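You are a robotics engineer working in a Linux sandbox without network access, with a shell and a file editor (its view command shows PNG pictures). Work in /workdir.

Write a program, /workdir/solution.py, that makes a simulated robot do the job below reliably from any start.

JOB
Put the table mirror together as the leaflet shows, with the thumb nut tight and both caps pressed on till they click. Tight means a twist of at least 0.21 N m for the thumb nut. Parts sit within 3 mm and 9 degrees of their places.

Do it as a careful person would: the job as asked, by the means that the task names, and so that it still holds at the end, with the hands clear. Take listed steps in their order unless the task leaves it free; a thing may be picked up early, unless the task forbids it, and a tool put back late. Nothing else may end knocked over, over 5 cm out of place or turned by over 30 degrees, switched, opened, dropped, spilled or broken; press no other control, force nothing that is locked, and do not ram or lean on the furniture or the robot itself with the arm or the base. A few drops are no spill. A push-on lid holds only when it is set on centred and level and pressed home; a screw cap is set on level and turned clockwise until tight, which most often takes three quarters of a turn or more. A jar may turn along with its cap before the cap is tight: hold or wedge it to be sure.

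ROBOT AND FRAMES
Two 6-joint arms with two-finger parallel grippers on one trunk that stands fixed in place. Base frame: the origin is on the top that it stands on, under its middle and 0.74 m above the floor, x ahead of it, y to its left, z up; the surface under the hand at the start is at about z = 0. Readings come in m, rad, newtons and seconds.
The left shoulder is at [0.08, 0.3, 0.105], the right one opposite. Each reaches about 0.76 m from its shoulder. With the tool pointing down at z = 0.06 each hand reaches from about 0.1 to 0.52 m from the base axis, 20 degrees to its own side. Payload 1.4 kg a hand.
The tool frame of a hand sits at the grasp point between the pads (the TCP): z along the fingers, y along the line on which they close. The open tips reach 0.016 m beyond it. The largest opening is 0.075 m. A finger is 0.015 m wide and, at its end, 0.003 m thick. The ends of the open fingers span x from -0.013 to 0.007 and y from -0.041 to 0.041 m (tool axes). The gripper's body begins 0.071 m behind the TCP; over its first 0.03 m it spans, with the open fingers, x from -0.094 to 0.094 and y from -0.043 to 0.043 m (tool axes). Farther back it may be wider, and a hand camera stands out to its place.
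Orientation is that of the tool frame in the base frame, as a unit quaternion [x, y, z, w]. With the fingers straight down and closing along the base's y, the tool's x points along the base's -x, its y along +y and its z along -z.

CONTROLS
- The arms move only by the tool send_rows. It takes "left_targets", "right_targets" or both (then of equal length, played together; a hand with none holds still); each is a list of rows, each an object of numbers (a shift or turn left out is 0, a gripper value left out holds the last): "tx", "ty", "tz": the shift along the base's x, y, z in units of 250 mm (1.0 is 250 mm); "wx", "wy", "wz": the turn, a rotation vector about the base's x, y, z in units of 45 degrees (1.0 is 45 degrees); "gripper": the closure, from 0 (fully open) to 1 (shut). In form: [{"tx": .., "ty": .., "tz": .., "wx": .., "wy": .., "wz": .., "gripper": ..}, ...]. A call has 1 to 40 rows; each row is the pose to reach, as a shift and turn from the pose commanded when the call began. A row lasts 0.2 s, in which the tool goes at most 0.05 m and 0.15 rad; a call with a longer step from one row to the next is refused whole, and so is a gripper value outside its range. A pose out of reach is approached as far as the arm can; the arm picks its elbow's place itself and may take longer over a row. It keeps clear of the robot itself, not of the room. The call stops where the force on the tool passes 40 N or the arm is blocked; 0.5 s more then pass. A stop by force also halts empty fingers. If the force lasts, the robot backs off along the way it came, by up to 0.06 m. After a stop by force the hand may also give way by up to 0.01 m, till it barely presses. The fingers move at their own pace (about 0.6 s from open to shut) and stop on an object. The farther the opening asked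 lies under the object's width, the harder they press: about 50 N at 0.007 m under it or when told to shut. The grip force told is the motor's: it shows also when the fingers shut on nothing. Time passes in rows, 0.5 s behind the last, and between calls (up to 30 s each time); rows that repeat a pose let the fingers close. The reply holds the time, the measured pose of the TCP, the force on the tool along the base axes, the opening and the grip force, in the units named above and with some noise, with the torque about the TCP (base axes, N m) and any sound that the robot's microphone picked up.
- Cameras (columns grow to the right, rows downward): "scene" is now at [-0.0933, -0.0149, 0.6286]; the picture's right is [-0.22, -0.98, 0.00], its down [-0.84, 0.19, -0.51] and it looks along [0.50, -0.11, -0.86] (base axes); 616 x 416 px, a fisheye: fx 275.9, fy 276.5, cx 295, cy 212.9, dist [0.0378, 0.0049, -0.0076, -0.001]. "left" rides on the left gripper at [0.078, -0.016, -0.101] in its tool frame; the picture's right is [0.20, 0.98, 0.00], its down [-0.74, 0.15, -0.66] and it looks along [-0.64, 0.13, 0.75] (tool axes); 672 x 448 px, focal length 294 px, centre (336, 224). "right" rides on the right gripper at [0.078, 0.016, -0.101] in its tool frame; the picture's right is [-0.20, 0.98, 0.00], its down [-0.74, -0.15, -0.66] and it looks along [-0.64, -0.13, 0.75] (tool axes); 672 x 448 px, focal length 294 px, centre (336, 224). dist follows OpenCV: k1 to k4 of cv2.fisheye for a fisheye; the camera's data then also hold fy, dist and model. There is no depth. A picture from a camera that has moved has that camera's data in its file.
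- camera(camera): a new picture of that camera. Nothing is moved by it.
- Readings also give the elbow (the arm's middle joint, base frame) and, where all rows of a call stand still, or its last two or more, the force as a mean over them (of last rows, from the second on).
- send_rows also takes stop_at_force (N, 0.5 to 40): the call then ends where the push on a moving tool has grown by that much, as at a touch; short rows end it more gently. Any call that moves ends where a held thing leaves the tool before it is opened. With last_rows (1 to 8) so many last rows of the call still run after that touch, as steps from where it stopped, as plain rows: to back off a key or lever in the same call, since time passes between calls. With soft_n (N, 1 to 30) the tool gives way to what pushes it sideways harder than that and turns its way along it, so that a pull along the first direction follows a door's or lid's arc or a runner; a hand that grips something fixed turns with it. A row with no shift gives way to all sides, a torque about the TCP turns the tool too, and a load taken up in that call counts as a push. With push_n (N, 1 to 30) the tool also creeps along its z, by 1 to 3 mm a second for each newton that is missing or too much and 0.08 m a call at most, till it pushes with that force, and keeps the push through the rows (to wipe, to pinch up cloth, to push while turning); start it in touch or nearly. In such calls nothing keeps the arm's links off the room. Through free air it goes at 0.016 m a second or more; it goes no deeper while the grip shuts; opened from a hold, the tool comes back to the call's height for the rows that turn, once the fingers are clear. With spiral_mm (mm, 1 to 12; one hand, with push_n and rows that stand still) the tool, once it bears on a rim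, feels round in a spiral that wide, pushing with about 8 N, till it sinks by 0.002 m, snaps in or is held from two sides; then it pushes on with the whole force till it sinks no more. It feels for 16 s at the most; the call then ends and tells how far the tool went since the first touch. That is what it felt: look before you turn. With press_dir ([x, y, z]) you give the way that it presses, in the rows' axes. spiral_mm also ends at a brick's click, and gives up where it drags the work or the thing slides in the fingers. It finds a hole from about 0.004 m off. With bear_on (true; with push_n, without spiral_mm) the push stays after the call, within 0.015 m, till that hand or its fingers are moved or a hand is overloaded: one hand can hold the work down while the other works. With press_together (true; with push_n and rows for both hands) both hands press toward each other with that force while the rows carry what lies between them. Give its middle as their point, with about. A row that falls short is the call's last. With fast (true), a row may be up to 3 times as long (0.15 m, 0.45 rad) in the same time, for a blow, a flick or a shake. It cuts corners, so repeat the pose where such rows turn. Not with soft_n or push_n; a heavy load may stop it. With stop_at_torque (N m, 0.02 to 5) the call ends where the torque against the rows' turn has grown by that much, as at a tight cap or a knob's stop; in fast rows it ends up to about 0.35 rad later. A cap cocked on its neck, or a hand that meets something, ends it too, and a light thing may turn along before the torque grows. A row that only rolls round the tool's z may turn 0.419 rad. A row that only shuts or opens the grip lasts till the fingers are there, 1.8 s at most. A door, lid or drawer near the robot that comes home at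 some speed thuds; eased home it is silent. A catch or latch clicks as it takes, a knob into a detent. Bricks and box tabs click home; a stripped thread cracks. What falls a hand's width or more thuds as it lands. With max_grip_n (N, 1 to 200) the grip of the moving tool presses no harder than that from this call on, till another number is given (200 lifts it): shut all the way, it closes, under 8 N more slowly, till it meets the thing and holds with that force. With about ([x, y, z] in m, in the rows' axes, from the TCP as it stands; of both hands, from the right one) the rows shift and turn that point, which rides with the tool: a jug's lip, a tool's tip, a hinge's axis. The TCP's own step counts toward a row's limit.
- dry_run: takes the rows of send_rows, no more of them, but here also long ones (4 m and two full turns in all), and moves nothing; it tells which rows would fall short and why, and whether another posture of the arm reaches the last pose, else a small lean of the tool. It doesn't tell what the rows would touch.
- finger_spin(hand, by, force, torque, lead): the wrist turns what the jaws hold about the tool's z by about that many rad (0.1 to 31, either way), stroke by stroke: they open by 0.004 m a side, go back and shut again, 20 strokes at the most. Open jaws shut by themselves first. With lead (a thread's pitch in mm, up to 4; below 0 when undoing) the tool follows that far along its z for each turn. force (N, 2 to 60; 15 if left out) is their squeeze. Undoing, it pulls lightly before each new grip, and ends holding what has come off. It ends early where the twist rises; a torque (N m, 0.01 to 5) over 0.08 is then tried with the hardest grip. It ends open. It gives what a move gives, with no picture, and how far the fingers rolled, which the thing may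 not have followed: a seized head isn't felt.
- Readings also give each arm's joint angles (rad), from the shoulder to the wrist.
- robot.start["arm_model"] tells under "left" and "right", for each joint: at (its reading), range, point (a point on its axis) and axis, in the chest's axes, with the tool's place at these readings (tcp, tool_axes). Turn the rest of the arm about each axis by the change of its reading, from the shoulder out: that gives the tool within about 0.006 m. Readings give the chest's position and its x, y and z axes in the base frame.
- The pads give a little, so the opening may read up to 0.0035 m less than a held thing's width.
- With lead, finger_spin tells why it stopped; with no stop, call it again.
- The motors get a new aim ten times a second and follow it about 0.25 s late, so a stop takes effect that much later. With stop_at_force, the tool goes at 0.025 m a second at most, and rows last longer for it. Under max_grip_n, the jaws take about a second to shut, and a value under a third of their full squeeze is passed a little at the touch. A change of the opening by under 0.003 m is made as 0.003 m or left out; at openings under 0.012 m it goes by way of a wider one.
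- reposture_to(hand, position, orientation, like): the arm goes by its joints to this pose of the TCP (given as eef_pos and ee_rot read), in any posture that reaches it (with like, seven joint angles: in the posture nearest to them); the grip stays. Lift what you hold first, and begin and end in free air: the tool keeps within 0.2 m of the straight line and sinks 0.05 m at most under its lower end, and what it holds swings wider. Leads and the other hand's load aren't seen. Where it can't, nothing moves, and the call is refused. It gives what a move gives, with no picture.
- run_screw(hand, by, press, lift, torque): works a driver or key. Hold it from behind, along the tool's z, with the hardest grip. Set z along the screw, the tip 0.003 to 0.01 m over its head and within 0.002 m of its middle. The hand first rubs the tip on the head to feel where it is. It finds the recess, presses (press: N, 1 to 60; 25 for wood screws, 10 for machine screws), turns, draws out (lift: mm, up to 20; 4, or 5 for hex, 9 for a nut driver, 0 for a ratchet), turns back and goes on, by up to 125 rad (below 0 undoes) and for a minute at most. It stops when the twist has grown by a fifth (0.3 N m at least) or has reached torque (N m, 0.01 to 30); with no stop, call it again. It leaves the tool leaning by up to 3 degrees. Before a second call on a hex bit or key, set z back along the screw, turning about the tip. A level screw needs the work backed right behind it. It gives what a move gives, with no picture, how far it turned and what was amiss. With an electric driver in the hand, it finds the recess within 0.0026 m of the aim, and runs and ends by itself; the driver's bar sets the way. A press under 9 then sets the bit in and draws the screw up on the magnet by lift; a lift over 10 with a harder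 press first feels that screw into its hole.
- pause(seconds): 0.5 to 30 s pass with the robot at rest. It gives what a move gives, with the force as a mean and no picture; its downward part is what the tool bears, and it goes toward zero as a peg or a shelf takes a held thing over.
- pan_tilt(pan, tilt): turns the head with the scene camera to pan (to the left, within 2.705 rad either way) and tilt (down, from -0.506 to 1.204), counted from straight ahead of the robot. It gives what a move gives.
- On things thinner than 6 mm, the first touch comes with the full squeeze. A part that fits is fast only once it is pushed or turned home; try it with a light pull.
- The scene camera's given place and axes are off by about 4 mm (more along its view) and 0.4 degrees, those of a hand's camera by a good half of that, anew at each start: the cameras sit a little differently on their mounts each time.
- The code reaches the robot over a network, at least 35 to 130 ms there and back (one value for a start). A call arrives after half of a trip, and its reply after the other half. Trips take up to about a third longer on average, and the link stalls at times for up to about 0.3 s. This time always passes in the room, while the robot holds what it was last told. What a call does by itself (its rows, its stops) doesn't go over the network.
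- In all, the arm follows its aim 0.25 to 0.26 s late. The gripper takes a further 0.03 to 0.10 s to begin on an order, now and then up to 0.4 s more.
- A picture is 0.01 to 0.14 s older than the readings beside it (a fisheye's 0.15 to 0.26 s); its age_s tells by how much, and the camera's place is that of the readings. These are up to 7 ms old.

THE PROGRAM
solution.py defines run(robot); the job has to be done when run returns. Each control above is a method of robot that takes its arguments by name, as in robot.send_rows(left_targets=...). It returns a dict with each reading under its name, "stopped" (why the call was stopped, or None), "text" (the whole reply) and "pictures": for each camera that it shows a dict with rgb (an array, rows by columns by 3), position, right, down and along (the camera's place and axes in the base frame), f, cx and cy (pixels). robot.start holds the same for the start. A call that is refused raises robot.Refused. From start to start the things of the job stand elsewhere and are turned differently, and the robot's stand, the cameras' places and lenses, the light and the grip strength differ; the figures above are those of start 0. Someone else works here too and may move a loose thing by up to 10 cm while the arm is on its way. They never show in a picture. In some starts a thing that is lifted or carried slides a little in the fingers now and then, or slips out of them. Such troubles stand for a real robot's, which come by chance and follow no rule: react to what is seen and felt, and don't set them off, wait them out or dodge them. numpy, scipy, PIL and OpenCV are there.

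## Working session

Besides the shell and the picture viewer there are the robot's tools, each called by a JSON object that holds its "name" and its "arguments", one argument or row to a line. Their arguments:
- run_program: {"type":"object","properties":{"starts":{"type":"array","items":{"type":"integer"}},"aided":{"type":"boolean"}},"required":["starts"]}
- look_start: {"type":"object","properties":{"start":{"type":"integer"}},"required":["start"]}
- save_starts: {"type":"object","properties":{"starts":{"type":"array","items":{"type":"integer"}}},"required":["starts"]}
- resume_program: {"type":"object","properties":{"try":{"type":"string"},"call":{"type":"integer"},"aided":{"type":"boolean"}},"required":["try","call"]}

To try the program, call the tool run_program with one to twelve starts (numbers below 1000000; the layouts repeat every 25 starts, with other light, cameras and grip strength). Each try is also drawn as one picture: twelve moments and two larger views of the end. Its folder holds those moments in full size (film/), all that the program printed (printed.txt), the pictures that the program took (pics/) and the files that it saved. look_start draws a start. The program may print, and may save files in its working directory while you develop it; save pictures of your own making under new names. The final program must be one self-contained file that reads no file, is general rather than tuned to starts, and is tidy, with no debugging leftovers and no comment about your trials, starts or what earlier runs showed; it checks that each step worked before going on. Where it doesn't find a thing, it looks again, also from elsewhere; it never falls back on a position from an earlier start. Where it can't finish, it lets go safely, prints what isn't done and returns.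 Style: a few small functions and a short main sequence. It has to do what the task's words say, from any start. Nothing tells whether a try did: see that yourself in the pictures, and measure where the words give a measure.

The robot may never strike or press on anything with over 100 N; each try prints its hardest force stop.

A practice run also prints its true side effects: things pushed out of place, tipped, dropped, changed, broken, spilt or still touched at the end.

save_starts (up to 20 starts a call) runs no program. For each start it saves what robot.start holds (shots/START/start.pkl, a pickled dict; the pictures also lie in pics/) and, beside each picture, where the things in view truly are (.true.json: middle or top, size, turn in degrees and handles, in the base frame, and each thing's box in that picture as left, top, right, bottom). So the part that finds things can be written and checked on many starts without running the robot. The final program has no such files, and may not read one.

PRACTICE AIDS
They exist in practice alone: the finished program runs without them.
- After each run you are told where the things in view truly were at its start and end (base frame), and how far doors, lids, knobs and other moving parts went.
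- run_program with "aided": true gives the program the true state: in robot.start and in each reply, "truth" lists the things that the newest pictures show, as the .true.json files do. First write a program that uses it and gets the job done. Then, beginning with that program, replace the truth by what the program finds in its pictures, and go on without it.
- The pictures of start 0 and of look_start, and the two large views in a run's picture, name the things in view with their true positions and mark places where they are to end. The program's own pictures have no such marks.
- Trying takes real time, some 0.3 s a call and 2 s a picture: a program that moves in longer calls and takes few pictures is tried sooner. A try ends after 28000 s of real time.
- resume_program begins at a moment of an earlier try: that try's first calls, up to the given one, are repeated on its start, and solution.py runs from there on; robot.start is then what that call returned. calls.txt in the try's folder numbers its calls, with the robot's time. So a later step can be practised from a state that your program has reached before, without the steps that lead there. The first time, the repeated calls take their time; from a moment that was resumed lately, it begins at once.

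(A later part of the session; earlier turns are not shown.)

```bash
cd /workdir && ls && wc -l src/*.py && cat src/a_frames.py src/b_shapes.py
```

```text
ba0.pkl
ba0.py
build.py
cal0.pkl
cal0.py
cal1.py
core.py
core_v3.py
dev.py
dump.py
ed.py
exp.py
exp1.py
exp2.py
exp3.py
exp4.py
exp5.py
exp6.py
kin.py
layouts.json
layouts.py
lg.sh
lib0.py
masks.pkl
mock.py
movs.py
old
ov.py
ovs.py
pics
rp.py
runs
sheet.py
shots
solution.py
src
src_v1
src_v2
src_v3
start0
t_c.py
t_cal.py
t_caps.py
t_det.py
t_dry.py
t_dry2.py
t_dry3.py
t_edges.py
t_f.py
t_far.py
t_far2.py
t_fit.py
t_h.py
t_kp.py
t_noise.py
t_nut.py
t_nuts.py
t_off.py
t_palm.py
t_park.py
t_prof.py
t_route.py
t_site.py
t_tight.py
t_tour.py
t_x.py
vis0.py
x_dry.py
x_search.py
    89 src/a_frames.py
   226 src/b_shapes.py
    80 src/c_arm.py
    87 src/d_belief.py
   236 src/e_vision.py
    77 src/f_hand.py
   278 src/g_world.py
   277 src/h_plan.py
   227 src/i_search.py
   355 src/j_skills.py
    62 src/k_main.py
  1994 total
"""Puts the table mirror together as its leaflet shows.

The parts are found by colour and then measured by fitting their edges to the pictures. One Kalman
filter holds the parts' poses together with the errors of the arms and cameras, so that a held part
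can be steered onto its seat. Lengths are in metres, except where a shape or table says millimetres.
"""
import collections
import functools
import itertools
import re

import cv2
import numpy as np
from scipy.spatial import ConvexHull
from scipy.spatial.distance import cdist
from scipy.spatial.transform import Rotation

MM, DEG = 1e-3, np.pi / 180
X, Y, Z = np.eye(3)
SIDES = ("left", "right")
inv, norm = np.linalg.inv, np.linalg.norm


class Trouble(Exception):
    """A step did not work out."""


# ---------------------------------------------------------------- frames

def frame(shift=(0, 0, 0), turn=(0, 0, 0)):
    """4 x 4 pose(s) from shift(s) and rotation vector(s)."""
    shift, turn = np.broadcast_arrays(np.asarray(shift, float), np.asarray(turn, float))
    pose = np.zeros(shift.shape[:-1] + (4, 4))
    pose[..., :3, :3] = Rotation.from_rotvec(turn.reshape(-1, 3).copy()).as_matrix().reshape(shift.shape + (3,))
    pose[..., :3, 3], pose[..., 3, 3] = shift, 1
    return pose


def spin(angle, axis=Z):
    return frame(turn=np.multiply.outer(angle, axis))


def from_axes(origin, axes):
    return frame(origin, Rotation.from_matrix(np.transpose(axes)).as_rotvec())


def camera_pose(picture):
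    return from_axes(picture["position"], [picture["right"], picture["down"], picture["along"]])


def unframe(pose):
    """Shift and rotation vector of a pose, as six numbers."""
    return np.r_[pose[:3, 3], Rotation.from_matrix(pose[:3, :3]).as_rotvec()]


def carry(pose, points):
    """Points moved by a pose, or by each of a stack of poses."""
    return points @ np.swapaxes(pose[..., :3, :3], -1, -2) + pose[..., None, :3, 3]


def level(pose):
    """The room's axes at a pose's origin, as seen from that pose."""
    return inv(pose) @ frame(pose[:3, 3])


def line(start, end, pace):
    """Poses from just after the start to the end, at most this far apart."""
    step = unframe(inv(start) @ end)
    shares = np.linspace(0, 1, 2 + int(max(norm(step[:3]) / pace, norm(step[3:]) / 0.13)))[1:, None]
    return start @ frame(shares * step[:3], shares * step[3:])


def adjoint(pose):
    """Turns a small motion given in the pose's own frame into one in the outer frame."""
    turn = pose[:3, :3]
    return np.block([[turn, np.cross(pose[:3, 3], turn.T).T], [np.zeros((3, 3)), turn]])


def covariance(sigma, along):
    """The covariance of a small motion whose standard deviations refer to the axes of a pose."""
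    effect = adjoint(along) * sigma
    return effect @ effect.T


def spread(shift_mm, turn_deg):
    """Six standard deviations from one or three for the shift and one or three for the turn."""
    return np.r_[np.ones(3) * shift_mm * MM, np.ones(3) * turn_deg * DEG]


# ---------------------------------------------------------------- shapes (millimetres)

def square(a, b, z, x=0, y=0):
    return np.array([[x + a, y + b, z], [x - a, y + b, z], [x - a, y - b, z], [x + a, y - b, z]], float)


def ring(a, z, corners=12, b=None):
    angle = np.arange(corners) * 2 * np.pi / corners
    return np.c_[a * np.cos(angle), (b or a) * np.sin(angle), np.full(corners, z)]


def skin(corners, spacing):
    """Points about this far apart all over the convex hull of the corners."""
    points = []
    for a, b, c in corners[ConvexHull(corners).simplices]:
        steps = np.linspace(0, 1, int(max(norm(b - a), norm(c - a), norm(c - b)) / spacing) + 2)
        s, t = np.meshgrid(steps, steps)
        points.append((a + s[..., None] * (b - a) + t[..., None] * (c - a))[s + t < 1.001])
    points = np.vstack([corners] + points)
    return points[np.unique(np.round(points / spacing), axis=0, return_index=True)[1]]


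class Shape:
    """Edges to look for in pictures, and convex solids that hide things and stand in the way."""

    def __init__(self, colour=None, symmetry=2):
        self.colour, self.symmetry = colour, symmetry
        self.edges, self.faces = np.zeros((0, 2, 3)), np.zeros((0, 2, 3))
        self.painted, self.stress = np.zeros(0, bool), np.zeros(0)
        self.solids, self.points, self.paint = [], np.zeros((0, 3)), np.zeros((0, 3))

    def hull(self):
        corners = self.paint[ConvexHull(self.paint.round(4), qhull_options="QJ").vertices]
        return corners[::len(corners) // 60 + 1]

    @property
    def radius(self):
        return norm(self.paint[:, :2], axis=1).max()

    @property
    def grain(self):
        """How finely the thing's place is searched."""
        return max(4 * MM, self.radius / 12)

    def lines(self, starts, ends, faces=0, painted=True):
        """Edges; one with the normals of two faces shows only where it is the outline."""
        edges = np.stack([starts, ends], 1) * MM
        self.edges = np.r_[self.edges, edges]
        self.faces = np.r_[self.faces, np.zeros_like(edges) + faces]
        self.painted, self.stress = np.r_[self.painted, [painted] * len(edges)], np.r_[self.stress, [0] * len(edges)]
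        return self

    def stressed(self, corners, stress):
        """A loop that counts so much toward telling the thing, though it is not its outline."""
        self.loop(corners).stress[-len(corners):] = stress
        return self

    def loop(self, corners, faces=0, painted=True):
        return self.lines(corners, np.roll(corners, -1, 0), faces, painted)

    def solid(self, corners, painted=True):
        corners = np.reshape(corners, (-1, 3)) * MM
        planes = np.unique(ConvexHull(corners).equations.round(6), axis=0)
        self.solids.append((planes, corners))
        points = skin(corners, 3 * MM)
        self.points = np.r_[self.points, points]
        self.paint = np.r_[self.paint, points] if painted else self.paint
        return self

    def loft(self, loops, rounded=False, rims=None, solid=True, painted=True):
        """A body through a stack of loops; of a rounded one, only the listed rims are sharp."""
        loops = np.array(loops, float)
        sides = np.cross(np.roll(loops[:-1], -1, 1) - loops[:-1], loops[1:] - loops[:-1])
        lid = np.cross(loops[0], np.roll(loops[0], -1, 0)).sum(0) + 0 * sides[:1]
        normals = np.r_[-lid, sides, lid]
        for k, loop in enumerate(loops):
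            self.loop(loop, 0 if rims is None or k in rims else np.stack(normals[k:k + 2], 1), painted)
            if k:
                self.lines(loops[k - 1], loop, np.stack([np.roll(normals[k], 1, 0), normals[k]], 1) * rounded, painted)
        return self.solid(loops, painted) if solid else self

    def box(self, a, b, bottom, top, x=0, y=0, painted=True):
        return self.loft([square(a, b, bottom, x, y), square(a, b, top, x, y)], painted=painted)


def foot_shape():
    profile = (0.985, 0), (1, 7.2), (0.985, 9.2), (0.6, 13.8), (0.1, 15.7)
    shape = Shape("orange").loft([ring(71.3 * k, z, 48, 55 * k) for k, z in profile], True, [0])
    shape.loft([ring(5, 15.7, 16), ring(5, 64.5, 16)], True, painted=False)
    shape.box(3.6, 3.6, 64.5, 74.5, painted=False)
    return shape.loft([ring(2.9, 74.5), ring(2.9, 86), ring(1.9, 87)], True, [], painted=False)


def crossbar_shape():
    shape = Shape("orange").box(68.5, 11.5, 0, 9.5).loop(square(3.8, 3.8, 9.5))
    for x in (-80, 80):
        shape.box(11.5, 11.5, 0, 31.5, x).loop(square(8.6, 8.6, 31.5, x))
    return shape


def nut_shape():
    """The nut's sides mirror the table, so it is told by its ends and its hole."""
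    shape = Shape("grey", 12).loft([ring(15, 3), ring(15, 15)], True).loft([ring(8, 0), ring(8, 3)], True, painted=False)
    shape.stress[12:24] = 1
    shape.paint = shape.paint[abs(shape.paint[:, 2] - 9 * MM) > 4.5 * MM]
    return shape.stressed(ring(3, 15), 6).stressed(ring(3, 0), 6)


def fork(shape, x, length, width, bottom, floor, top):
    """Adds an upright with a bevelled slot along x."""
    prong = np.array([(width, bottom), (width, top), (4.8, top), (3.3, top - 1.5), (3.3, floor)])
    ends = x - length, x + length
    shape.loft([np.c_[np.full(10, end), np.r_[prong, prong[::-1] * [-1, 1]]] for end in ends], solid=False)
    for sign in (-1, 1):
        shape.solid([np.c_[np.full(5, end), prong * [sign, 1]] for end in ends])
    return shape.solid([square(length, width, z, x) for z in (bottom, floor)])


def mirror_shape():
    def circle(radius, y):
        return ring(radius, y, 48)[:, [0, 2, 1]]
    shape = Shape("orange")
    shape.loft([circle(66.3, -6.3), circle(67.3, -5.3), circle(67.3, 5.3), circle(66.3, 6.3)], True, [])
    shape.paint = shape.paint[norm(shape.paint[:, ::2], axis=1) > 61 * MM]
    tab = np.array([(3, 4), (2, 5), (-2, 5), (-3, 4), (-3, -4), (-2, -5), (2, -5), (3, -4)])
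    for sign in (-1, 1):
        shape.loop(circle(60, 6.3 * sign)).loft([np.c_[np.full(8, x * sign), tab] for x in (71, 87)], painted=False)
        shape.solid([ring(6, x * sign)[:, ::-1] for x in (66, 70)], painted=False)
    return shape


def holder_shape():
    shape = Shape("wood").box(60, 22, 0, 7)
    for x in (-33, 33):
        shape.box(13.5, 13.5, 7, 25.5, x)
    return shape


def rack_shape():
    shape = Shape("wood").box(100, 22, 0, 7)
    for x in (-80, 80):
        fork(shape, x, 6, 8.7, 7, 75, 86)
    return shape


def leaflet_shape():
    front = np.array([[210.4, -96.3, 4.9], [210.4, 54.3, 265.2], [-210.4, 54.3, 265.2], [-210.4, -96.3, 4.9]])
    shape = Shape("paper", 1).loop(front).solid(np.r_[front, square(210.4, 96, 0)])
    shape.paint = shape.paint[shape.paint @ [0, -0.866, 0.5] > 83 * MM]
    return shape


SHAPES = {
    "foot": foot_shape(),
    "column": Shape("cream", 12).loft([ring(13.2, 0), ring(13.2, 50)], True).loop(ring(5.5, 50)),
    "crossbar": crossbar_shape(),
    "nut": nut_shape(),
    "post": fork(Shape("cream"), 0, 8, 8, 0, 80, 102),
    "mirror": mirror_shape(),
    "cap": Shape("orange", 4).loft([square(11.4, 11.4, 0), square(11.4, 11.4, 13.5), square(8.35, 8.35, 18)])
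    .loop(square(8.5, 8.5, 0)),
    "holder": holder_shape(),
    "rack": rack_shape(),
    "leaflet": leaflet_shape(),
}

# Sections of a finger from its tip to its root: z, x of its two edges, thickness.
FINGER = np.array([(14.7, -3, 6.7, 2.2), (8, -11.4, 7, 3.3), (-10, -24.4, 7, 6.5), (-22, -33, 7, 10.9),
                   (-50, -64, 7, 22.6), (-71, -94, 10, 27), (-88, -94, 10, 27)])
FINGER_LOOPS = np.array([[(a, 0, z), (b, 0, z), (b, t, z), (a, t, z)] for z, a, b, t in FINGER])
OPEN = 74.9 * MM


def finger_shape():
    """One finger with its pad in the plane y = 0."""
    shape = Shape()
    for k in range(len(FINGER) - 1):
        shape.solid(FINGER_LOOPS[k:k + 2])
    return shape


def open_hand_shape():
    """The outline of the open fingers, which tells where the hand's camera truly sits."""
    shape = Shape()
    for line in ([(7, 22.6, -50), (7, 10.9, -22), (7, 6.5, -10), (7, 3.1, 9)],
                 [(6.7, 2.2, 14), (6.7, 0.2, 14)], [(4, 0, 14.7), (-3, 0, 14.7)],
                 [(-11.4, 0, 8), (-24.4, 0, -10), (-38.5, 0, -30)]):
        for sign in (-1, 1):
            corners = (np.array(line) + Y * OPEN / MM / 2) * [1, sign, 1]
            shape.lines(corners[:-1], corners[1:])
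    return shape


SHAPES.update(finger=finger_shape(), hand=open_hand_shape(),
              palm=Shape().box(52, 43, -101, -69, -42),
              stand=Shape().box(37, 105, 0, 12, 57, 297).box(37, 105, 0, 12, 57, -297)
              .solid([ring(58, 0), ring(58, 35), ring(45, 70)]))


def kind(name):
    return name.split()[0]


def shape_of(name):
    return SHAPES[kind(name)]


def turns(name):
    """The turns about its upright axis that leave a thing looking the same."""
    return spin(np.arange(shape_of(name).symmetry) * 2 * np.pi / shape_of(name).symmetry)


def resting(name, tip=0, yaw=0):
    """Pose of a thing that touches the table round the origin, tipped by so many degrees toward a direction."""
    turn = spin(tip * DEG, spin(yaw * DEG)[:3, 1])
    points = carry(turn, shape_of(name).points)
    return frame(-np.r_[(points.min(0) + points.max(0))[:2] / 2, points[:, 2].min()]) @ turn


def turned_like(pose, model, name):
    """The pose, turned as nearly like the model as the thing's symmetry allows."""
    poses = pose @ turns(name)
    return poses[np.argmax(poses[:, :3, 0] @ model[:3, 0])]
```

```bash
cd /workdir && cat src/c_arm.py src/d_belief.py
```

```text
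# ---------------------------------------------------------------- arm

class Linkage:
    """Forward and inverse kinematics of one arm, for single postures or stacks of them."""

    SQUARE = np.array([0, 0, 1, 1, 1, 0]) * np.pi / 2  # upper arm upright, tool straight down

    def __init__(self, start, side):
        model = start["arm_model"][side]
        self.used = [j for j, axis in enumerate(model["axis"]) if any(axis)]
        self.zero, self.limits, pivots, axes = (
            np.array(model[key], float)[self.used] for key in ("at", "range", "point", "axis"))
        self.pivots, self.axes = pivots + start["chest position"], axes / norm(axes, axis=1)[:, None]
        self.start_tool = from_axes(np.add(model["tcp"], start["chest position"]), model["tool_axes"])
        links = self.links(self.SQUARE)
        self.pivots = carry(links, self.pivots[:, None])[:, 0]
        self.pivots[:, 1] = self.pivots[0, 1]
        self.pivots[4:] = self.pivots[5, 0], self.pivots[0, 1], self.pivots[4, 2]
        self.axes = np.round(links[:, :3, :3] @ self.axes[..., None])[..., 0]
        self.tool = frame((links[5] @ self.start_tool)[:3, 3], np.pi * Y)
        self.zero, self.drag = self.SQUARE, np.ones(6)
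        self.limits[2, 0] = 0.35  # a little short of the stretched elbow

    def links(self, q):
        """How each link has moved from where it is in the square posture."""
        links = frame(turn=self.axes * (q - self.zero)[..., None])
        links[..., :3, 3] = self.pivots - (links[..., :3, :3] @ self.pivots[..., None])[..., 0]
        for j in range(1, 6):
            links[..., j, :, :] = links[..., j - 1, :, :] @ links[..., j, :, :]
        return links

    def forward(self, q):
        return self.links(q)[..., 5, :, :] @ self.tool

    def inverse(self, tool):
        """Joint angles for tool pose(s); beyond reach they lie outside the joints' ranges."""
        moved = tool @ inv(self.tool)
        wrist = carry(moved, self.pivots[5:])[..., 0, :] - self.pivots[0]
        heading = np.arctan2(wrist[..., 1], wrist[..., 0])
        m = spin(-heading) @ moved
        pitch = np.arctan2(m[..., 0, 2], m[..., 2, 2])
        in_plane = (self.pivots - self.pivots[0]) @ [1j, 0, 1]
        upper, fore, drop = np.diff(in_plane[1:5])
        span = wrist[..., 2] + 1j * norm(wrist[..., :2], axis=-1) - drop * np.exp(1j * pitch) - in_plane[1]
        cosine = (abs(span) ** 2 - abs(upper) ** 2 - abs(fore) ** 2) / (2 * abs(upper * fore))
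        elbow = np.arccos(np.clip(cosine, -1, 1)) - np.angle(fore / upper)
        shoulder = np.angle(span / (upper + fore * np.exp(1j * elbow)))
        angles = np.stack([heading, shoulder, elbow, pitch - shoulder - elbow,
                           np.arcsin(np.clip(-m[..., 1, 2], -1, 1)), np.arctan2(m[..., 1, 0], m[..., 1, 1])], -1)
        return self.zero + angles * self.axes.sum(1)

    def leeway(self, q):
        return np.minimum(q - self.limits[:, 0], self.limits[:, 1] - q).min(-1)

    def jacobian(self, q):
        """Motion of the tool, in its own frame, for a turn of each joint."""
        links = inv(self.forward(q)) @ self.links(q)
        axes = (links[:, :3, :3] @ self.axes[..., None])[..., 0]
        return np.c_[np.cross(carry(links, self.pivots[:, None])[:, 0], axes), axes].T

    def gravity(self, q):
        """Torque of the arm's own weight about each joint."""
        links, p = self.links(q), self.pivots
        centres = np.array([p[0], (p[1] + p[2]) / 2, (p[2] + p[3]) / 2, p[3], p[4], p[5] - [0.009, 0, 0.076]])
        weights = 9.81 * np.array([0, 1.5, 1, 0.45, 0.4, 0.7])[:, None]
        centres, pivots = (carry(links, x[:, None])[..., 0, :] for x in (centres, p))
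        arms = np.flip(np.cumsum(np.flip(weights * centres, -2), -2), -2) - np.cumsum(weights[::-1], 0)[::-1] * pivots
        return ((links[..., :3, :3] @ self.axes[..., None])[..., 0] * np.cross(arms, -Z)).sum(-1)

    def give(self, q, force):
        """How far beyond a posture the joints must aim for the pads to push down with this force."""
        push = self.forward(q)[2, :3] * -force
        return self.jacobian(q).T @ np.r_[push, np.cross(Z * 8 * MM, push)] / [80, 80, 80, 10, 10, 10]

    def friction(self, q):
        """How far each joint trails its aim."""
        load = np.array([0, 2, 1.5, 8, 0, 0]) * abs(self.gravity(q))
        return self.drag * (np.array([5, 5, 6, 9, 10, 10]) + load) * 1e-3


# ---------------------------------------------------------------- what is where

class Belief:
    """Kalman filter over a tree of frames and the joints' error terms, six numbers each."""

    def __init__(self):
        self.value, self.parent, self.rows, self.arms = {}, {}, {}, {}
        self.cov = np.zeros((0, 0))

    def define(self, name, value, sigma, parent=None):
        """Enters a frame or term anew, with nothing known of it but this."""
        if name not in self.rows:
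            self.rows[name] = slice(len(self.cov), len(self.cov) + 6)
            self.cov = np.pad(self.cov, (0, 6))
        self.value[name], self.parent[name] = value, parent
        self.cov[self.rows[name]] = self.cov[:, self.rows[name]] = 0
        self.loosen(name, sigma)

    def loosen(self, name, sigma, along=np.eye(4)):
        """Allows for an unseen motion of a frame, about and along the axes of a pose within it."""
        self.cov[self.rows[name], self.rows[name]] += covariance(sigma, along)

    def fade(self, name, kept, sigma, home=np.eye(4)):
        """Lets a frame drift toward a new random pose within its play."""
        self.value[name] = home @ frame(*np.split(unframe(inv(home) @ self.value[name]) * kept, 2))
        self.cov[self.rows[name]] *= kept
        self.cov[:, self.rows[name]] *= kept
        self.loosen(name, sigma * np.sqrt(1 - kept ** 2))

    def locate(self, name):
        """Pose of a frame in the room, and how it depends on the filter's state."""
        if name is None:
            return np.eye(4), np.zeros((6, len(self.cov)))
        pose, jacobian = self.locate(self.parent[name])
        if name in self.arms:
            arm = self.arms[name]
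            q = arm.q + arm.bend(arm.q)
            tool = arm.forward(q)
            pose, jacobian, joints = pose @ tool, adjoint(inv(tool)) @ jacobian, arm.jacobian(q)
            for term, factor in arm.terms(arm.q):
                jacobian[:, self.rows[term]] += joints * factor
        jacobian = adjoint(inv(self.value[name])) @ jacobian
        jacobian[:, self.rows[name]] += np.eye(6)
        return pose @ self.value[name], jacobian

    def pose(self, name):
        return self.locate(name)[0]

    def relate(self, origin, name):
        """Pose of one frame as seen from another, and how it depends on the state."""
        (a, by_a), (b, by_b) = self.locate(origin), self.locate(name)
        return inv(a) @ b, by_b - adjoint(inv(b) @ a) @ by_a

    def doubt(self, origin, name):
        jacobian = self.relate(origin, name)[1]
        return jacobian @ self.cov @ jacobian.T + 1e-12 * np.eye(6)

    def settle(self, origin, name, pose, information):
        """Takes in a measurement, given the most likely relative pose that follows from it."""
        gain = self.cov @ self.relate(origin, name)[1].T
        doubt = self.doubt(origin, name)
        for _ in range(3):
            change = gain @ np.linalg.solve(doubt, unframe(inv(self.relate(origin, name)[0]) @ pose))
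            for key, rows in self.rows.items():
                value, step = self.value[key], change[rows]
                self.value[key] = value + step if value.ndim == 1 else value @ frame(step[:3], step[3:])
        self.cov -= gain @ np.linalg.solve(np.eye(6) + information @ doubt, information) @ gain.T
        self.cov = (self.cov + self.cov.T) / 2

    def insist(self, origin, name, pose, sigma, along=np.eye(4)):
        """Takes in that one frame has this pose as seen from another."""
        now, doubt, noise = self.relate(origin, name)[0], self.doubt(origin, name), covariance(sigma, along)
        step = doubt @ np.linalg.solve(doubt + noise, unframe(inv(now) @ pose))
        self.settle(origin, name, now @ frame(step[:3], step[3:]), inv(noise))

    def lineage(self, name):
        """A frame and all those that it rides on."""
        return [] if name is None else [name] + self.lineage(self.parent[name])

    def attach(self, name, parent):
        """From now on the frame rides with another parent."""
        pose, jacobian = self.relate(parent, name)
        change = np.eye(len(self.cov))
        change[self.rows[name]] = jacobian
        self.value[name], self.parent[name], self.cov = pose, parent, change @ self.cov @ change.T
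```

```bash
cd /workdir && cat src/e_vision.py src/f_hand.py
```

```text
# ---------------------------------------------------------------- pictures

# Warmth is log(red / blue) less that of the table: none of a class, full from, full up to, none again.
WARMTH = {"orange": (0.4, 0.8, 9, 10), "wood": (0.3, 0.6, 1.1, 1.5), "cream": (0.06, 0.2, 0.5, 0.7),
          "paper": (0.19, 0.28, 1.5, 2), "grey": (0.02, 0.1, 0.3, 0.45), "metal": (-0.2, -0.1, 0.25, 0.4),
          "table": (-0.25, -0.15, 0.08, 0.18)}
DARK = 45  # no edge can be asked for where the picture is darker than this
COMPASS = ring(1, 0)[:, :2]
BALL = np.vstack([ring(np.cos(angle), np.sin(angle)) for angle in np.linspace(-1.2, 1.2, 5)])
# Of the points on a thing's rim: the share that lies on an edge, and their count. Evidence counts all its edges.
Fit = collections.namedtuple("Fit", "pose information share count evidence")


def blocked(solids, pose, points, margin):
    """Which of the camera's sight lines to these points pass through one of the solids."""
    back = inv(pose)
    eye, points, hit = back[:3, 3], carry(back, points), np.zeros(len(points), bool)
    rays = (points - eye) / norm(points - eye, axis=1)[:, None]
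    for planes, corners in solids:
        middle = corners.mean(0)
        near = ~hit & (norm(np.cross(rays, middle - eye), axis=1) < norm(corners - middle, axis=1).max() + 2 * MM)
        if near.any():
            a = planes[:, :3] @ eye + planes[:, 3] - margin
            b = points[near] @ planes[:, :3].T + planes[:, 3] - margin
            crossing = a / np.where(a == b, 1e-12, a - b)
            enter = np.where((a > 0) & (b <= 0), crossing, 0).max(1)
            leave = np.where((a <= 0) & (b > 0), crossing, 1).min(1)
            hit[near] = (enter < leave) & ~((a > 0) & (b > 0)).any(1)
    return hit


def read(image, pixels):
    """The image's values at these places."""
    flat = pixels.reshape(-1, 2).astype(np.float32)
    grid = np.pad(flat, ((0, 1024 - len(flat) % 1024), (0, 0))).reshape(-1, 1024, 2)
    values = cv2.remap(image, grid, None, cv2.INTER_LINEAR, borderMode=cv2.BORDER_REPLICATE)
    return values.reshape((-1,) + image.shape[2:])[:len(flat)].reshape(pixels.shape[:-1] + image.shape[2:])


class View:
    """One picture. Points and poses are given in its camera's frame."""

    def __init__(self, camera, picture):
        self.camera, self.dist = camera, picture.get("dist")
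        self.rgb = picture["rgb"].astype(np.float32)
        self.focal = np.array([picture["f"], picture.get("fy", picture["f"])])
        self.centre = np.array([picture["cx"], picture["cy"]]) - 0.5
        self.smooth = cv2.GaussianBlur(self.rgb, (0, 0), 0.7)
        self.warmth = np.log((self.smooth[..., 0] + 4) / (self.smooth[..., 2] + 4))
        self.things, self.balls, self.slopes, self.colours = {}, np.zeros((0, 4)), {}, {}

    def grain(self):
        """How much the colour changes from pixel to pixel where there is no edge."""
        return np.median(norm(self.slope(np.mgrid[9:600:9, 9:400:9].T, X[:2], 0.6)[0], axis=-1))

    def project(self, points):
        radius = norm(points[..., :2], axis=-1, keepdims=True) + 1e-9
        angle = np.minimum(np.arctan2(radius, points[..., 2:]), 1.45)
        bent = np.tan(angle) if self.dist is None else angle * np.polyval([*self.dist[::-1], 1], angle ** 2)
        return points[..., :2] / radius * bent * self.focal + self.centre

    def inside(self, pixels):
        return ((pixels > 3) & (pixels < np.array(self.rgb.shape[1::-1]) - 4)).all(-1)

    def likeness(self, colour):
        if colour not in self.colours:
            self.colours[colour] = np.interp(self.warmth, WARMTH[colour], [0, 1, 1, 0]).astype(np.float32)
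        return self.colours[colour]

    def slope(self, pixels, normals, blur):
        """The colour's change across and along edges with these normals."""
        if blur not in self.slopes:
            image = cv2.GaussianBlur(self.rgb, (0, 0), blur)
            self.slopes[blur] = [cv2.Sobel(image, cv2.CV_32F, k, 1 - k) / 8 for k in (1, 0)]
        gx, gy = (read(image, pixels) for image in self.slopes[blur])
        nx, ny = normals[..., :1], normals[..., 1:]
        return gx * nx + gy * ny, gx * ny - gy * nx

    def visible(self, points, name=None, pose=None):
        """Which points show, with the named thing at this pose and all else where it is believed."""
        shows = self.inside(self.project(points)) & (points[:, 2] > 0.03)
        length = norm(points, axis=1)[:, None]
        along = np.clip(points / length @ self.balls[:, :3].T, 0, length)
        shows &= (norm(self.balls[:, :3], axis=1) ** 2 - along * (2 * points / length @ self.balls[:, :3].T - along)
                  > self.balls[:, 3] ** 2).all(1)
        for other, place in self.things.items():
            if other != name and shows.any():
                shows[shows] = ~blocked(shape_of(other).solids, place, points[shows], 0.3 * MM)
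        if name is not None and shows.any():
            shows[shows] = ~blocked(shape_of(name).solids, pose, points[shows], -0.2 * MM)
        return shows

    def presence(self, name):
        """How much of what should show of a thing has its colour; 1 if hardly any of it should show."""
        shape = shape_of(name)
        points = carry(self.things[name], shape.paint[::len(shape.paint) // 300 + 1])
        points = points[self.visible(points, name, self.things[name])]
        return read(self.likeness(shape.colour), self.project(points)).mean() if len(points) > 15 else 1

    def cover(self):
        """Where the robot and the known things fill the picture."""
        cover = np.pad(np.zeros_like(self.warmth)[1:-1, 1:-1], 1, constant_values=1)
        hulls = [carry(pose, corners) for name, pose in self.things.items() for _, corners in shape_of(name).solids]
        hulls = [(hull[::len(hull) // 12 + 1, None] + hull).reshape(-1, 3) / 2 if len(hull) < 20 else hull for hull in hulls]
        for points in hulls + [ball[:3] + ball[3] * BALL for ball in self.balls]:
            if points[:, 2].max() > 0.02:
                cv2.fillConvexPoly(cover, cv2.convexHull(np.int32(self.project(points[points[:, 2] > 0.02]).round())), 1)
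        return cover

    def rater(self, name):
        """Gives a function that tells how much the picture looks like a thing at a pose, shifted in many ways."""
        shape, cover = shape_of(name), self.cover()
        like = self.likeness({"grey": "metal"}.get(shape.colour, shape.colour))
        inner = like * (1 - cover) + 0.3 * cover
        outer = np.maximum(self.likeness("table"), 0.8 * (1 - like))
        paint = shape.paint[np.random.default_rng(0).integers(len(shape.paint), size=60)]

        def rate(pose, shifts):
            rating, live = np.zeros(len(shifts)), np.arange(len(shifts))
            for count in (3, 10, 60):
                pixels = self.project(shifts[live, None] + carry(pose, paint[:count]))
                filled = read(inner, pixels).mean(1)
                live, pixels, filled = (values[filled > 0.4] for values in (live, pixels, filled))
            colour = np.median(read(self.smooth, pixels), axis=1)[:, None, None]
            pixels = self.project(shifts[live, None] + carry(pose, shape.hull))
            gap = np.maximum(2.5, shape.grain * self.focal[0] / norm(shifts[live] + pose[:3, 3], axis=1))
            rim = np.take_along_axis(pixels, np.argmax(pixels @ COMPASS.T, 1)[..., None], 1) + COMPASS * gap[:, None, None]
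            sides = np.roll(rim, -1, 1) - rim
            rim, length = rim[:, :, None] + sides[:, :, None] * [[0.15], [0.5], [0.85]], norm(sides, axis=-1)
            contrast = np.clip(abs(np.log((colour + 8) / (read(self.smooth, rim) + 8))).max(-1) / 0.12, 0, 1)
            apart = np.where(read(cover, rim) > 0.5, 0.6, read(outer, rim) * contrast).mean(-1)
            rating[live] = filled * ((apart * length).sum(1) / length.sum(1)) ** 2
            return rating

        return rate

    def outline(self, name, pose):
        """Points on a thing's visible edges, their normals in the picture, which are its rim, and how much each tells."""
        shape = shape_of(name)
        facing = np.einsum("eij,ej->ei", shape.faces, inv(pose)[:3, 3] - shape.edges[:, 0])
        ends = self.project(carry(pose, shape.edges))
        length = np.minimum(norm(ends[:, 1] - ends[:, 0], axis=1), 400) * (facing.prod(1) <= 0)
        total = np.cumsum(length)
        marks = np.arange(0.5, total[-1], max(1.5, total[-1] / 1000))
        edge = np.searchsorted(total, marks)
        run = shape.edges[edge, 1] - shape.edges[edge, 0]
        points = shape.edges[edge, 1] - run * ((total[edge] - marks) / length[edge])[:, None]
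        shows = np.flatnonzero(self.visible(carry(pose, points), name, pose))
        shows = shows[::len(shows) // 300 + 1]
        edge, run, points = edge[shows], run[shows], points[shows]
        seen = carry(pose, points)
        aside = np.cross(seen, run @ pose[:3, :3].T)
        aside *= (norm(seen, axis=1) / norm(aside, axis=1) / self.focal[0])[:, None]
        left, right = (blocked(shape.solids, pose, 3 * (seen + k * aside), 0) for k in (-1, 1))
        ahead = self.project(carry(pose, points + 1e-3 * run)) - self.project(seen)
        normals = ahead[:, ::-1] * [1, -1] / norm(ahead, axis=1)[:, None]
        outward = np.sum(normals * (self.project(seen + aside) - self.project(seen)), 1) * (0.5 - right)
        rim = ~(left & right) & shape.painted[edge]
        for other, place in self.things.items():
            if other != name and shape.colour == shape_of(other).colour == "orange":
                rim &= ~blocked(shape_of(other).solids, place, 3 * seen, 0)
        return points, normals * np.where(outward < 0, -1, 1)[:, None], rim, rim + shape.stress[edge]

    def motion(self, points, pose):
        """Pixels of a thing's points, and how they move with a small motion of the thing."""
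        pixels = self.project(carry(pose, points))
        nudged = self.project(carry(pose @ frame(np.eye(6, 3) * 1e-6, np.eye(6, 3, -3) * 1e-6), points))
        return pixels, np.moveaxis(nudged - pixels, 0, -1) * 1e6

    def align(self, group, pose, doubt):
        """Tries many poses, within the doubt, of a frame that carries a group of things.

        Gives the one that suits the picture best, how many pixels were in doubt, and roughly what it tells.
        """
        marks = []
        for name, place in group.items():
            points, normals, rim, _ = (part[::len(part) // 80 + 1] for part in self.outline(name, place))
            marks.append((carry(inv(pose) @ place, points), normals, rim, np.full(len(rim), kind(name))))
        points, normals, rim, kinds = map(np.concatenate, zip(*marks))
        if rim.sum() < 8:
            return pose, 0, None
        motion, root, rng = self.motion(points, pose)[1], np.linalg.cholesky(doubt), np.random.default_rng(0)
        reach, best, share = np.median(norm(motion @ root, axis=(1, 2))), np.zeros((1, 6)), 1
        while reach * share > 1.5:
            blur, count = min(4, round(reach * share / 6 + 0.8)), int(np.clip(100 * reach * share, 500, 2000))
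            tries = np.r_[best, best[rng.integers(len(best), size=count)] + 1.3 * share * rng.normal(size=(count, 6))]
            moved = self.project(carry(pose @ frame(*np.split(tries @ root.T, 2, 1)), points))
            across, along = (norm(part, axis=-1) for part in self.slope(moved, normals, blur))
            score = np.clip((across - along) * blur / 8, 0, 1)
            for name in set(kinds[rim]) - {"hand"}:
                like, own = self.likeness(SHAPES[name].colour), rim & (kinds == name)
                inner, outer = (read(like, moved[:, own] + normals[own] * k * (blur + 1)) for k in (-1, 1))
                score[:, own] += inner - outer / 2
            best, share = tries[np.argsort(0.004 * (tries ** 2).sum(1) - score.mean(1))[:6]], share * 0.5
        rows = np.einsum("ni,nij->nj", normals, motion)
        return pose @ frame(*np.split(root @ best[0], 2)), reach, rows.T @ rows / len(rows) / 2 ** 2

    def nearest_edges(self, pixels, normals, reach):
        """Offsets to the likeliest edges along the normals, and how clear these are."""
        steps = np.arange(-reach - 0.5, reach + 0.51, 0.5)
        apart = pixels[:, None] - pixels
        beside = (norm(apart, axis=-1) < 5) & (abs((apart * normals).sum(-1)) < 0.8) & (normals @ normals.T > 0.85)
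        across, along = (norm(np.tensordot(np.float32(beside / beside.sum(1)[:, None]), part, 1), axis=-1) for part in
                         self.slope(pixels[:, None] + steps[:, None] * normals[:, None], normals[:, None], 0.6))
        across = cv2.GaussianBlur(across, (3, 1), 0, borderType=cv2.BORDER_REPLICATE)
        before, here, after = across[:, :-2], across[:, 1:-1], across[:, 2:]
        peak = (here > before) & (here >= after) & (here > 2.2 * self.grain) & (along[:, 1:-1] < 0.6 * here)
        best = np.arange(len(pixels)), np.argmax(peak * np.sqrt(here) * np.exp(-1.4 * (steps[1:-1] / reach) ** 2), 1)
        finer = 0.25 * (before - after) / np.minimum(before - 2 * here + after, -1e-6)
        return steps[1:-1][best[1]] + finer[best] * peak[best], (peak * np.minimum(here / 8, 1))[best]

    def fit(self, name, believed, doubt, start):
        """Fits a thing's edges to the picture, or gives None if hardly any of them should show."""
        pose, reach, _ = self.align({name: start}, start, doubt)
        drawn, (points, normals, rim, tells), first = pose, self.outline(name, pose), min(2 + reach / 2, 5)
        for reach in (first, first, 3, 2.5, 2, 2)[2 * (first < 3):]:
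            if len(points) and abs(self.project(carry(pose, points)) - self.project(carry(drawn, points))).max() > 1.5:
                drawn, (points, normals, rim, tells) = pose, self.outline(name, pose)
            if np.count_nonzero(tells) < 12:
                return None
            pixels, motion = self.motion(points, pose)
            offset, clear = self.nearest_edges(pixels, normals, reach)
            sigma = np.hypot(0.3, 0.15 * MM * self.focal[0] / norm(carry(pose, points.mean(0)[None])))
            weight = clear / (1 + (offset / (0.25 * reach)) ** 2) / sigma ** 2 / (1 + len(points) / 20)
            rows = np.c_[np.einsum("ni,nij->nj", normals, motion), rim, offset]
            sums = rows.T @ (rows * weight[:, None])
            sums -= np.outer(sums[6], sums[6]) / (sums[6, 6] + 0.25 ** -2)  # blur may swell or shrink the rim
            information, stiffness = sums[:6, :6], inv(doubt)
            step = np.linalg.solve(information + stiffness, sums[:6, 7] - stiffness @ unframe(inv(believed) @ pose))
            pose = pose @ frame(step[:3], step[3:])
        found = (clear > 0) * np.clip(2 - 1.6 * abs(offset - rows[:, :6] @ step), 0, 1)
        lit = (found > 0) | (np.max([read(self.smooth, pixels + k * normals) for k in (-2, 2)], (0, 2)) > DARK)
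        return Fit(pose, information, found @ tells / (lit @ tells + 1e-9), sum(lit * tells > 0) + 1e-9, lit @ (found - 0.4))


def between(stops, count):
    """Evenly spaced points from each stop to the next."""
    return np.vstack([np.linspace(a, b, count) for a, b in zip(stops, stops[1:])])


# Balls (middle and radius) that cover the gripper behind its fingers, and the mast of the head.
PALM = np.array([(x, y, -85, 17) for x in (-80, -55, -30, -5) for y in (-27, -9, 9, 27)]
                + [(-44, 0, -115, 36), (-44, 0, -145, 36), (15, 0, -112, 20), (45, 0, -116, 20)]) * MM
# The robot keeps its body clear of the fingers as if they were fully open.
SPREAD = np.array([(x, y * sign, z) for x, y, z in ((-94, 64, -88), (-42, 64, -88), (10, 64, -88), (-64, 60, -50), (7, 60, -50),
                                                    (-15, 44, -10), (0, 40, 14)) for sign in (-1, 1)]) * MM
MAST = np.linspace((0, 0, 0, 0.035), (-0.08, 0, 0.4, 0.03), 12)
FINGER_POINTS = np.vstack([between(np.r_[loop, loop[:1]], 2 + int(np.ptp(loop[:, 0]) / 12))
                           for loop in between(FINGER_LOOPS, 3).reshape(-1, 4, 3)[1::2]]) * MM
PLAY = spread(0.4, 0.08)
REACH = np.array([0.4, 0.4, 0.35, 0.25, 0.2, 0.12])  # about how far a turn of each joint moves the hand


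def closure(opening):
    return float(np.clip(1 - opening / OPEN, 0, 1))


class Arm(Linkage):
    """One arm with its gripper. q are its readings; angles are what the joints truly have."""

    def __init__(self, start, side, belief):
        super().__init__(start, side)
        self.side, self.belief, self.held, self.snags = side, belief, None, []
        self.q, self.opening = self.inverse(self.start_tool), start[side + "_grip_width"]
        self.heading, self.slack, self.pressed = np.zeros(6), np.zeros(6), np.zeros(6)
        picture = start["pictures"][side]
        self.mount = inv(self.start_tool) @ camera_pose(picture)
        belief.arms[side] = self
        belief.define(side + " base", frame(), spread(0, 0))
        belief.loosen(side + " base", spread(3, [0.7, 1.2, 0.7]), frame(self.pivots[0]))
        belief.define(side + " offset", np.zeros(6), np.array([15, 15, 18, 55, 30, 45]) * 1e-3)
        belief.define(side + " sag", np.array([0, 0.8, 2.5, 6, 9, 1]) * 1e-3, np.array([0.1, 1, 1, 3, 3, 1]) * 1e-3)
        belief.define(side + " slack", -np.array([2.5, 0.8, 0.5, 0.5, 1, 1]) * 1e-3, np.r_[1.5, [0.7] * 5] * 1e-3)
        belief.define(side, frame(), PLAY, side + " base")
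        belief.define(side + " camera", self.mount, spread(2, 0.3), side)
        belief.define("hand " + side, frame(), spread(0.15, 0.1), side)

    def terms(self, q):
        return (self.side + " offset", 1), (self.side + " sag", self.gravity(q)), (self.side + " slack", self.slack)

    def bend(self, q):
        """True joint angles less the readings."""
        return sum(self.belief.value[term] * factor for term, factor in self.terms(q))

    def angles(self):
        return self.q + self.bend(self.q)

    def tool_at(self, angles):
        return self.belief.value[self.side + " base"] @ self.forward(angles) @ self.belief.value[self.side]

    def solve(self, tool):
        return self.inverse(inv(self.belief.value[self.side + " base"]) @ tool @ inv(self.belief.value[self.side]))

    def room_to_move(self, angles):
        return self.leeway(angles - self.bend(self.q))

    def moved(self, q):
        """Takes in new readings."""
        change, self.q = q - self.q, q
        self.slack = np.clip(self.slack + change / np.maximum(-self.belief.value[self.side + " slack"], 1e-3), -1, 1)
        self.belief.fade(self.side, np.exp(-min(norm(change), 0.01) * 8 - norm(change) * 3), PLAY)

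    def balls(self, angles):
        """Middles and radii of balls over base and upper arm (8), forearm (8), wrist, palm and camera."""
        links, share = self.links(angles), np.eye(6)
        limbs = np.r_[share[:1], between(share[1:4], 7), share[4:5]] @ carry(links, self.pivots[:, None])[..., 0, :]
        motor = carry(links[..., 3, :, :], self.pivots[4:5] + 0.07 * X)
        hand = np.r_[PALM, np.c_[carry(self.mount, square(9, 9, -12) * MM), [14 * MM] * 4]]
        middles = np.concatenate([limbs, motor, carry(self.tool_at(angles), hand[:, :3])], -2)
        return middles, np.r_[[0.05] * 8, [0.042] * 8, 0.035, hand[:, 3]]
```

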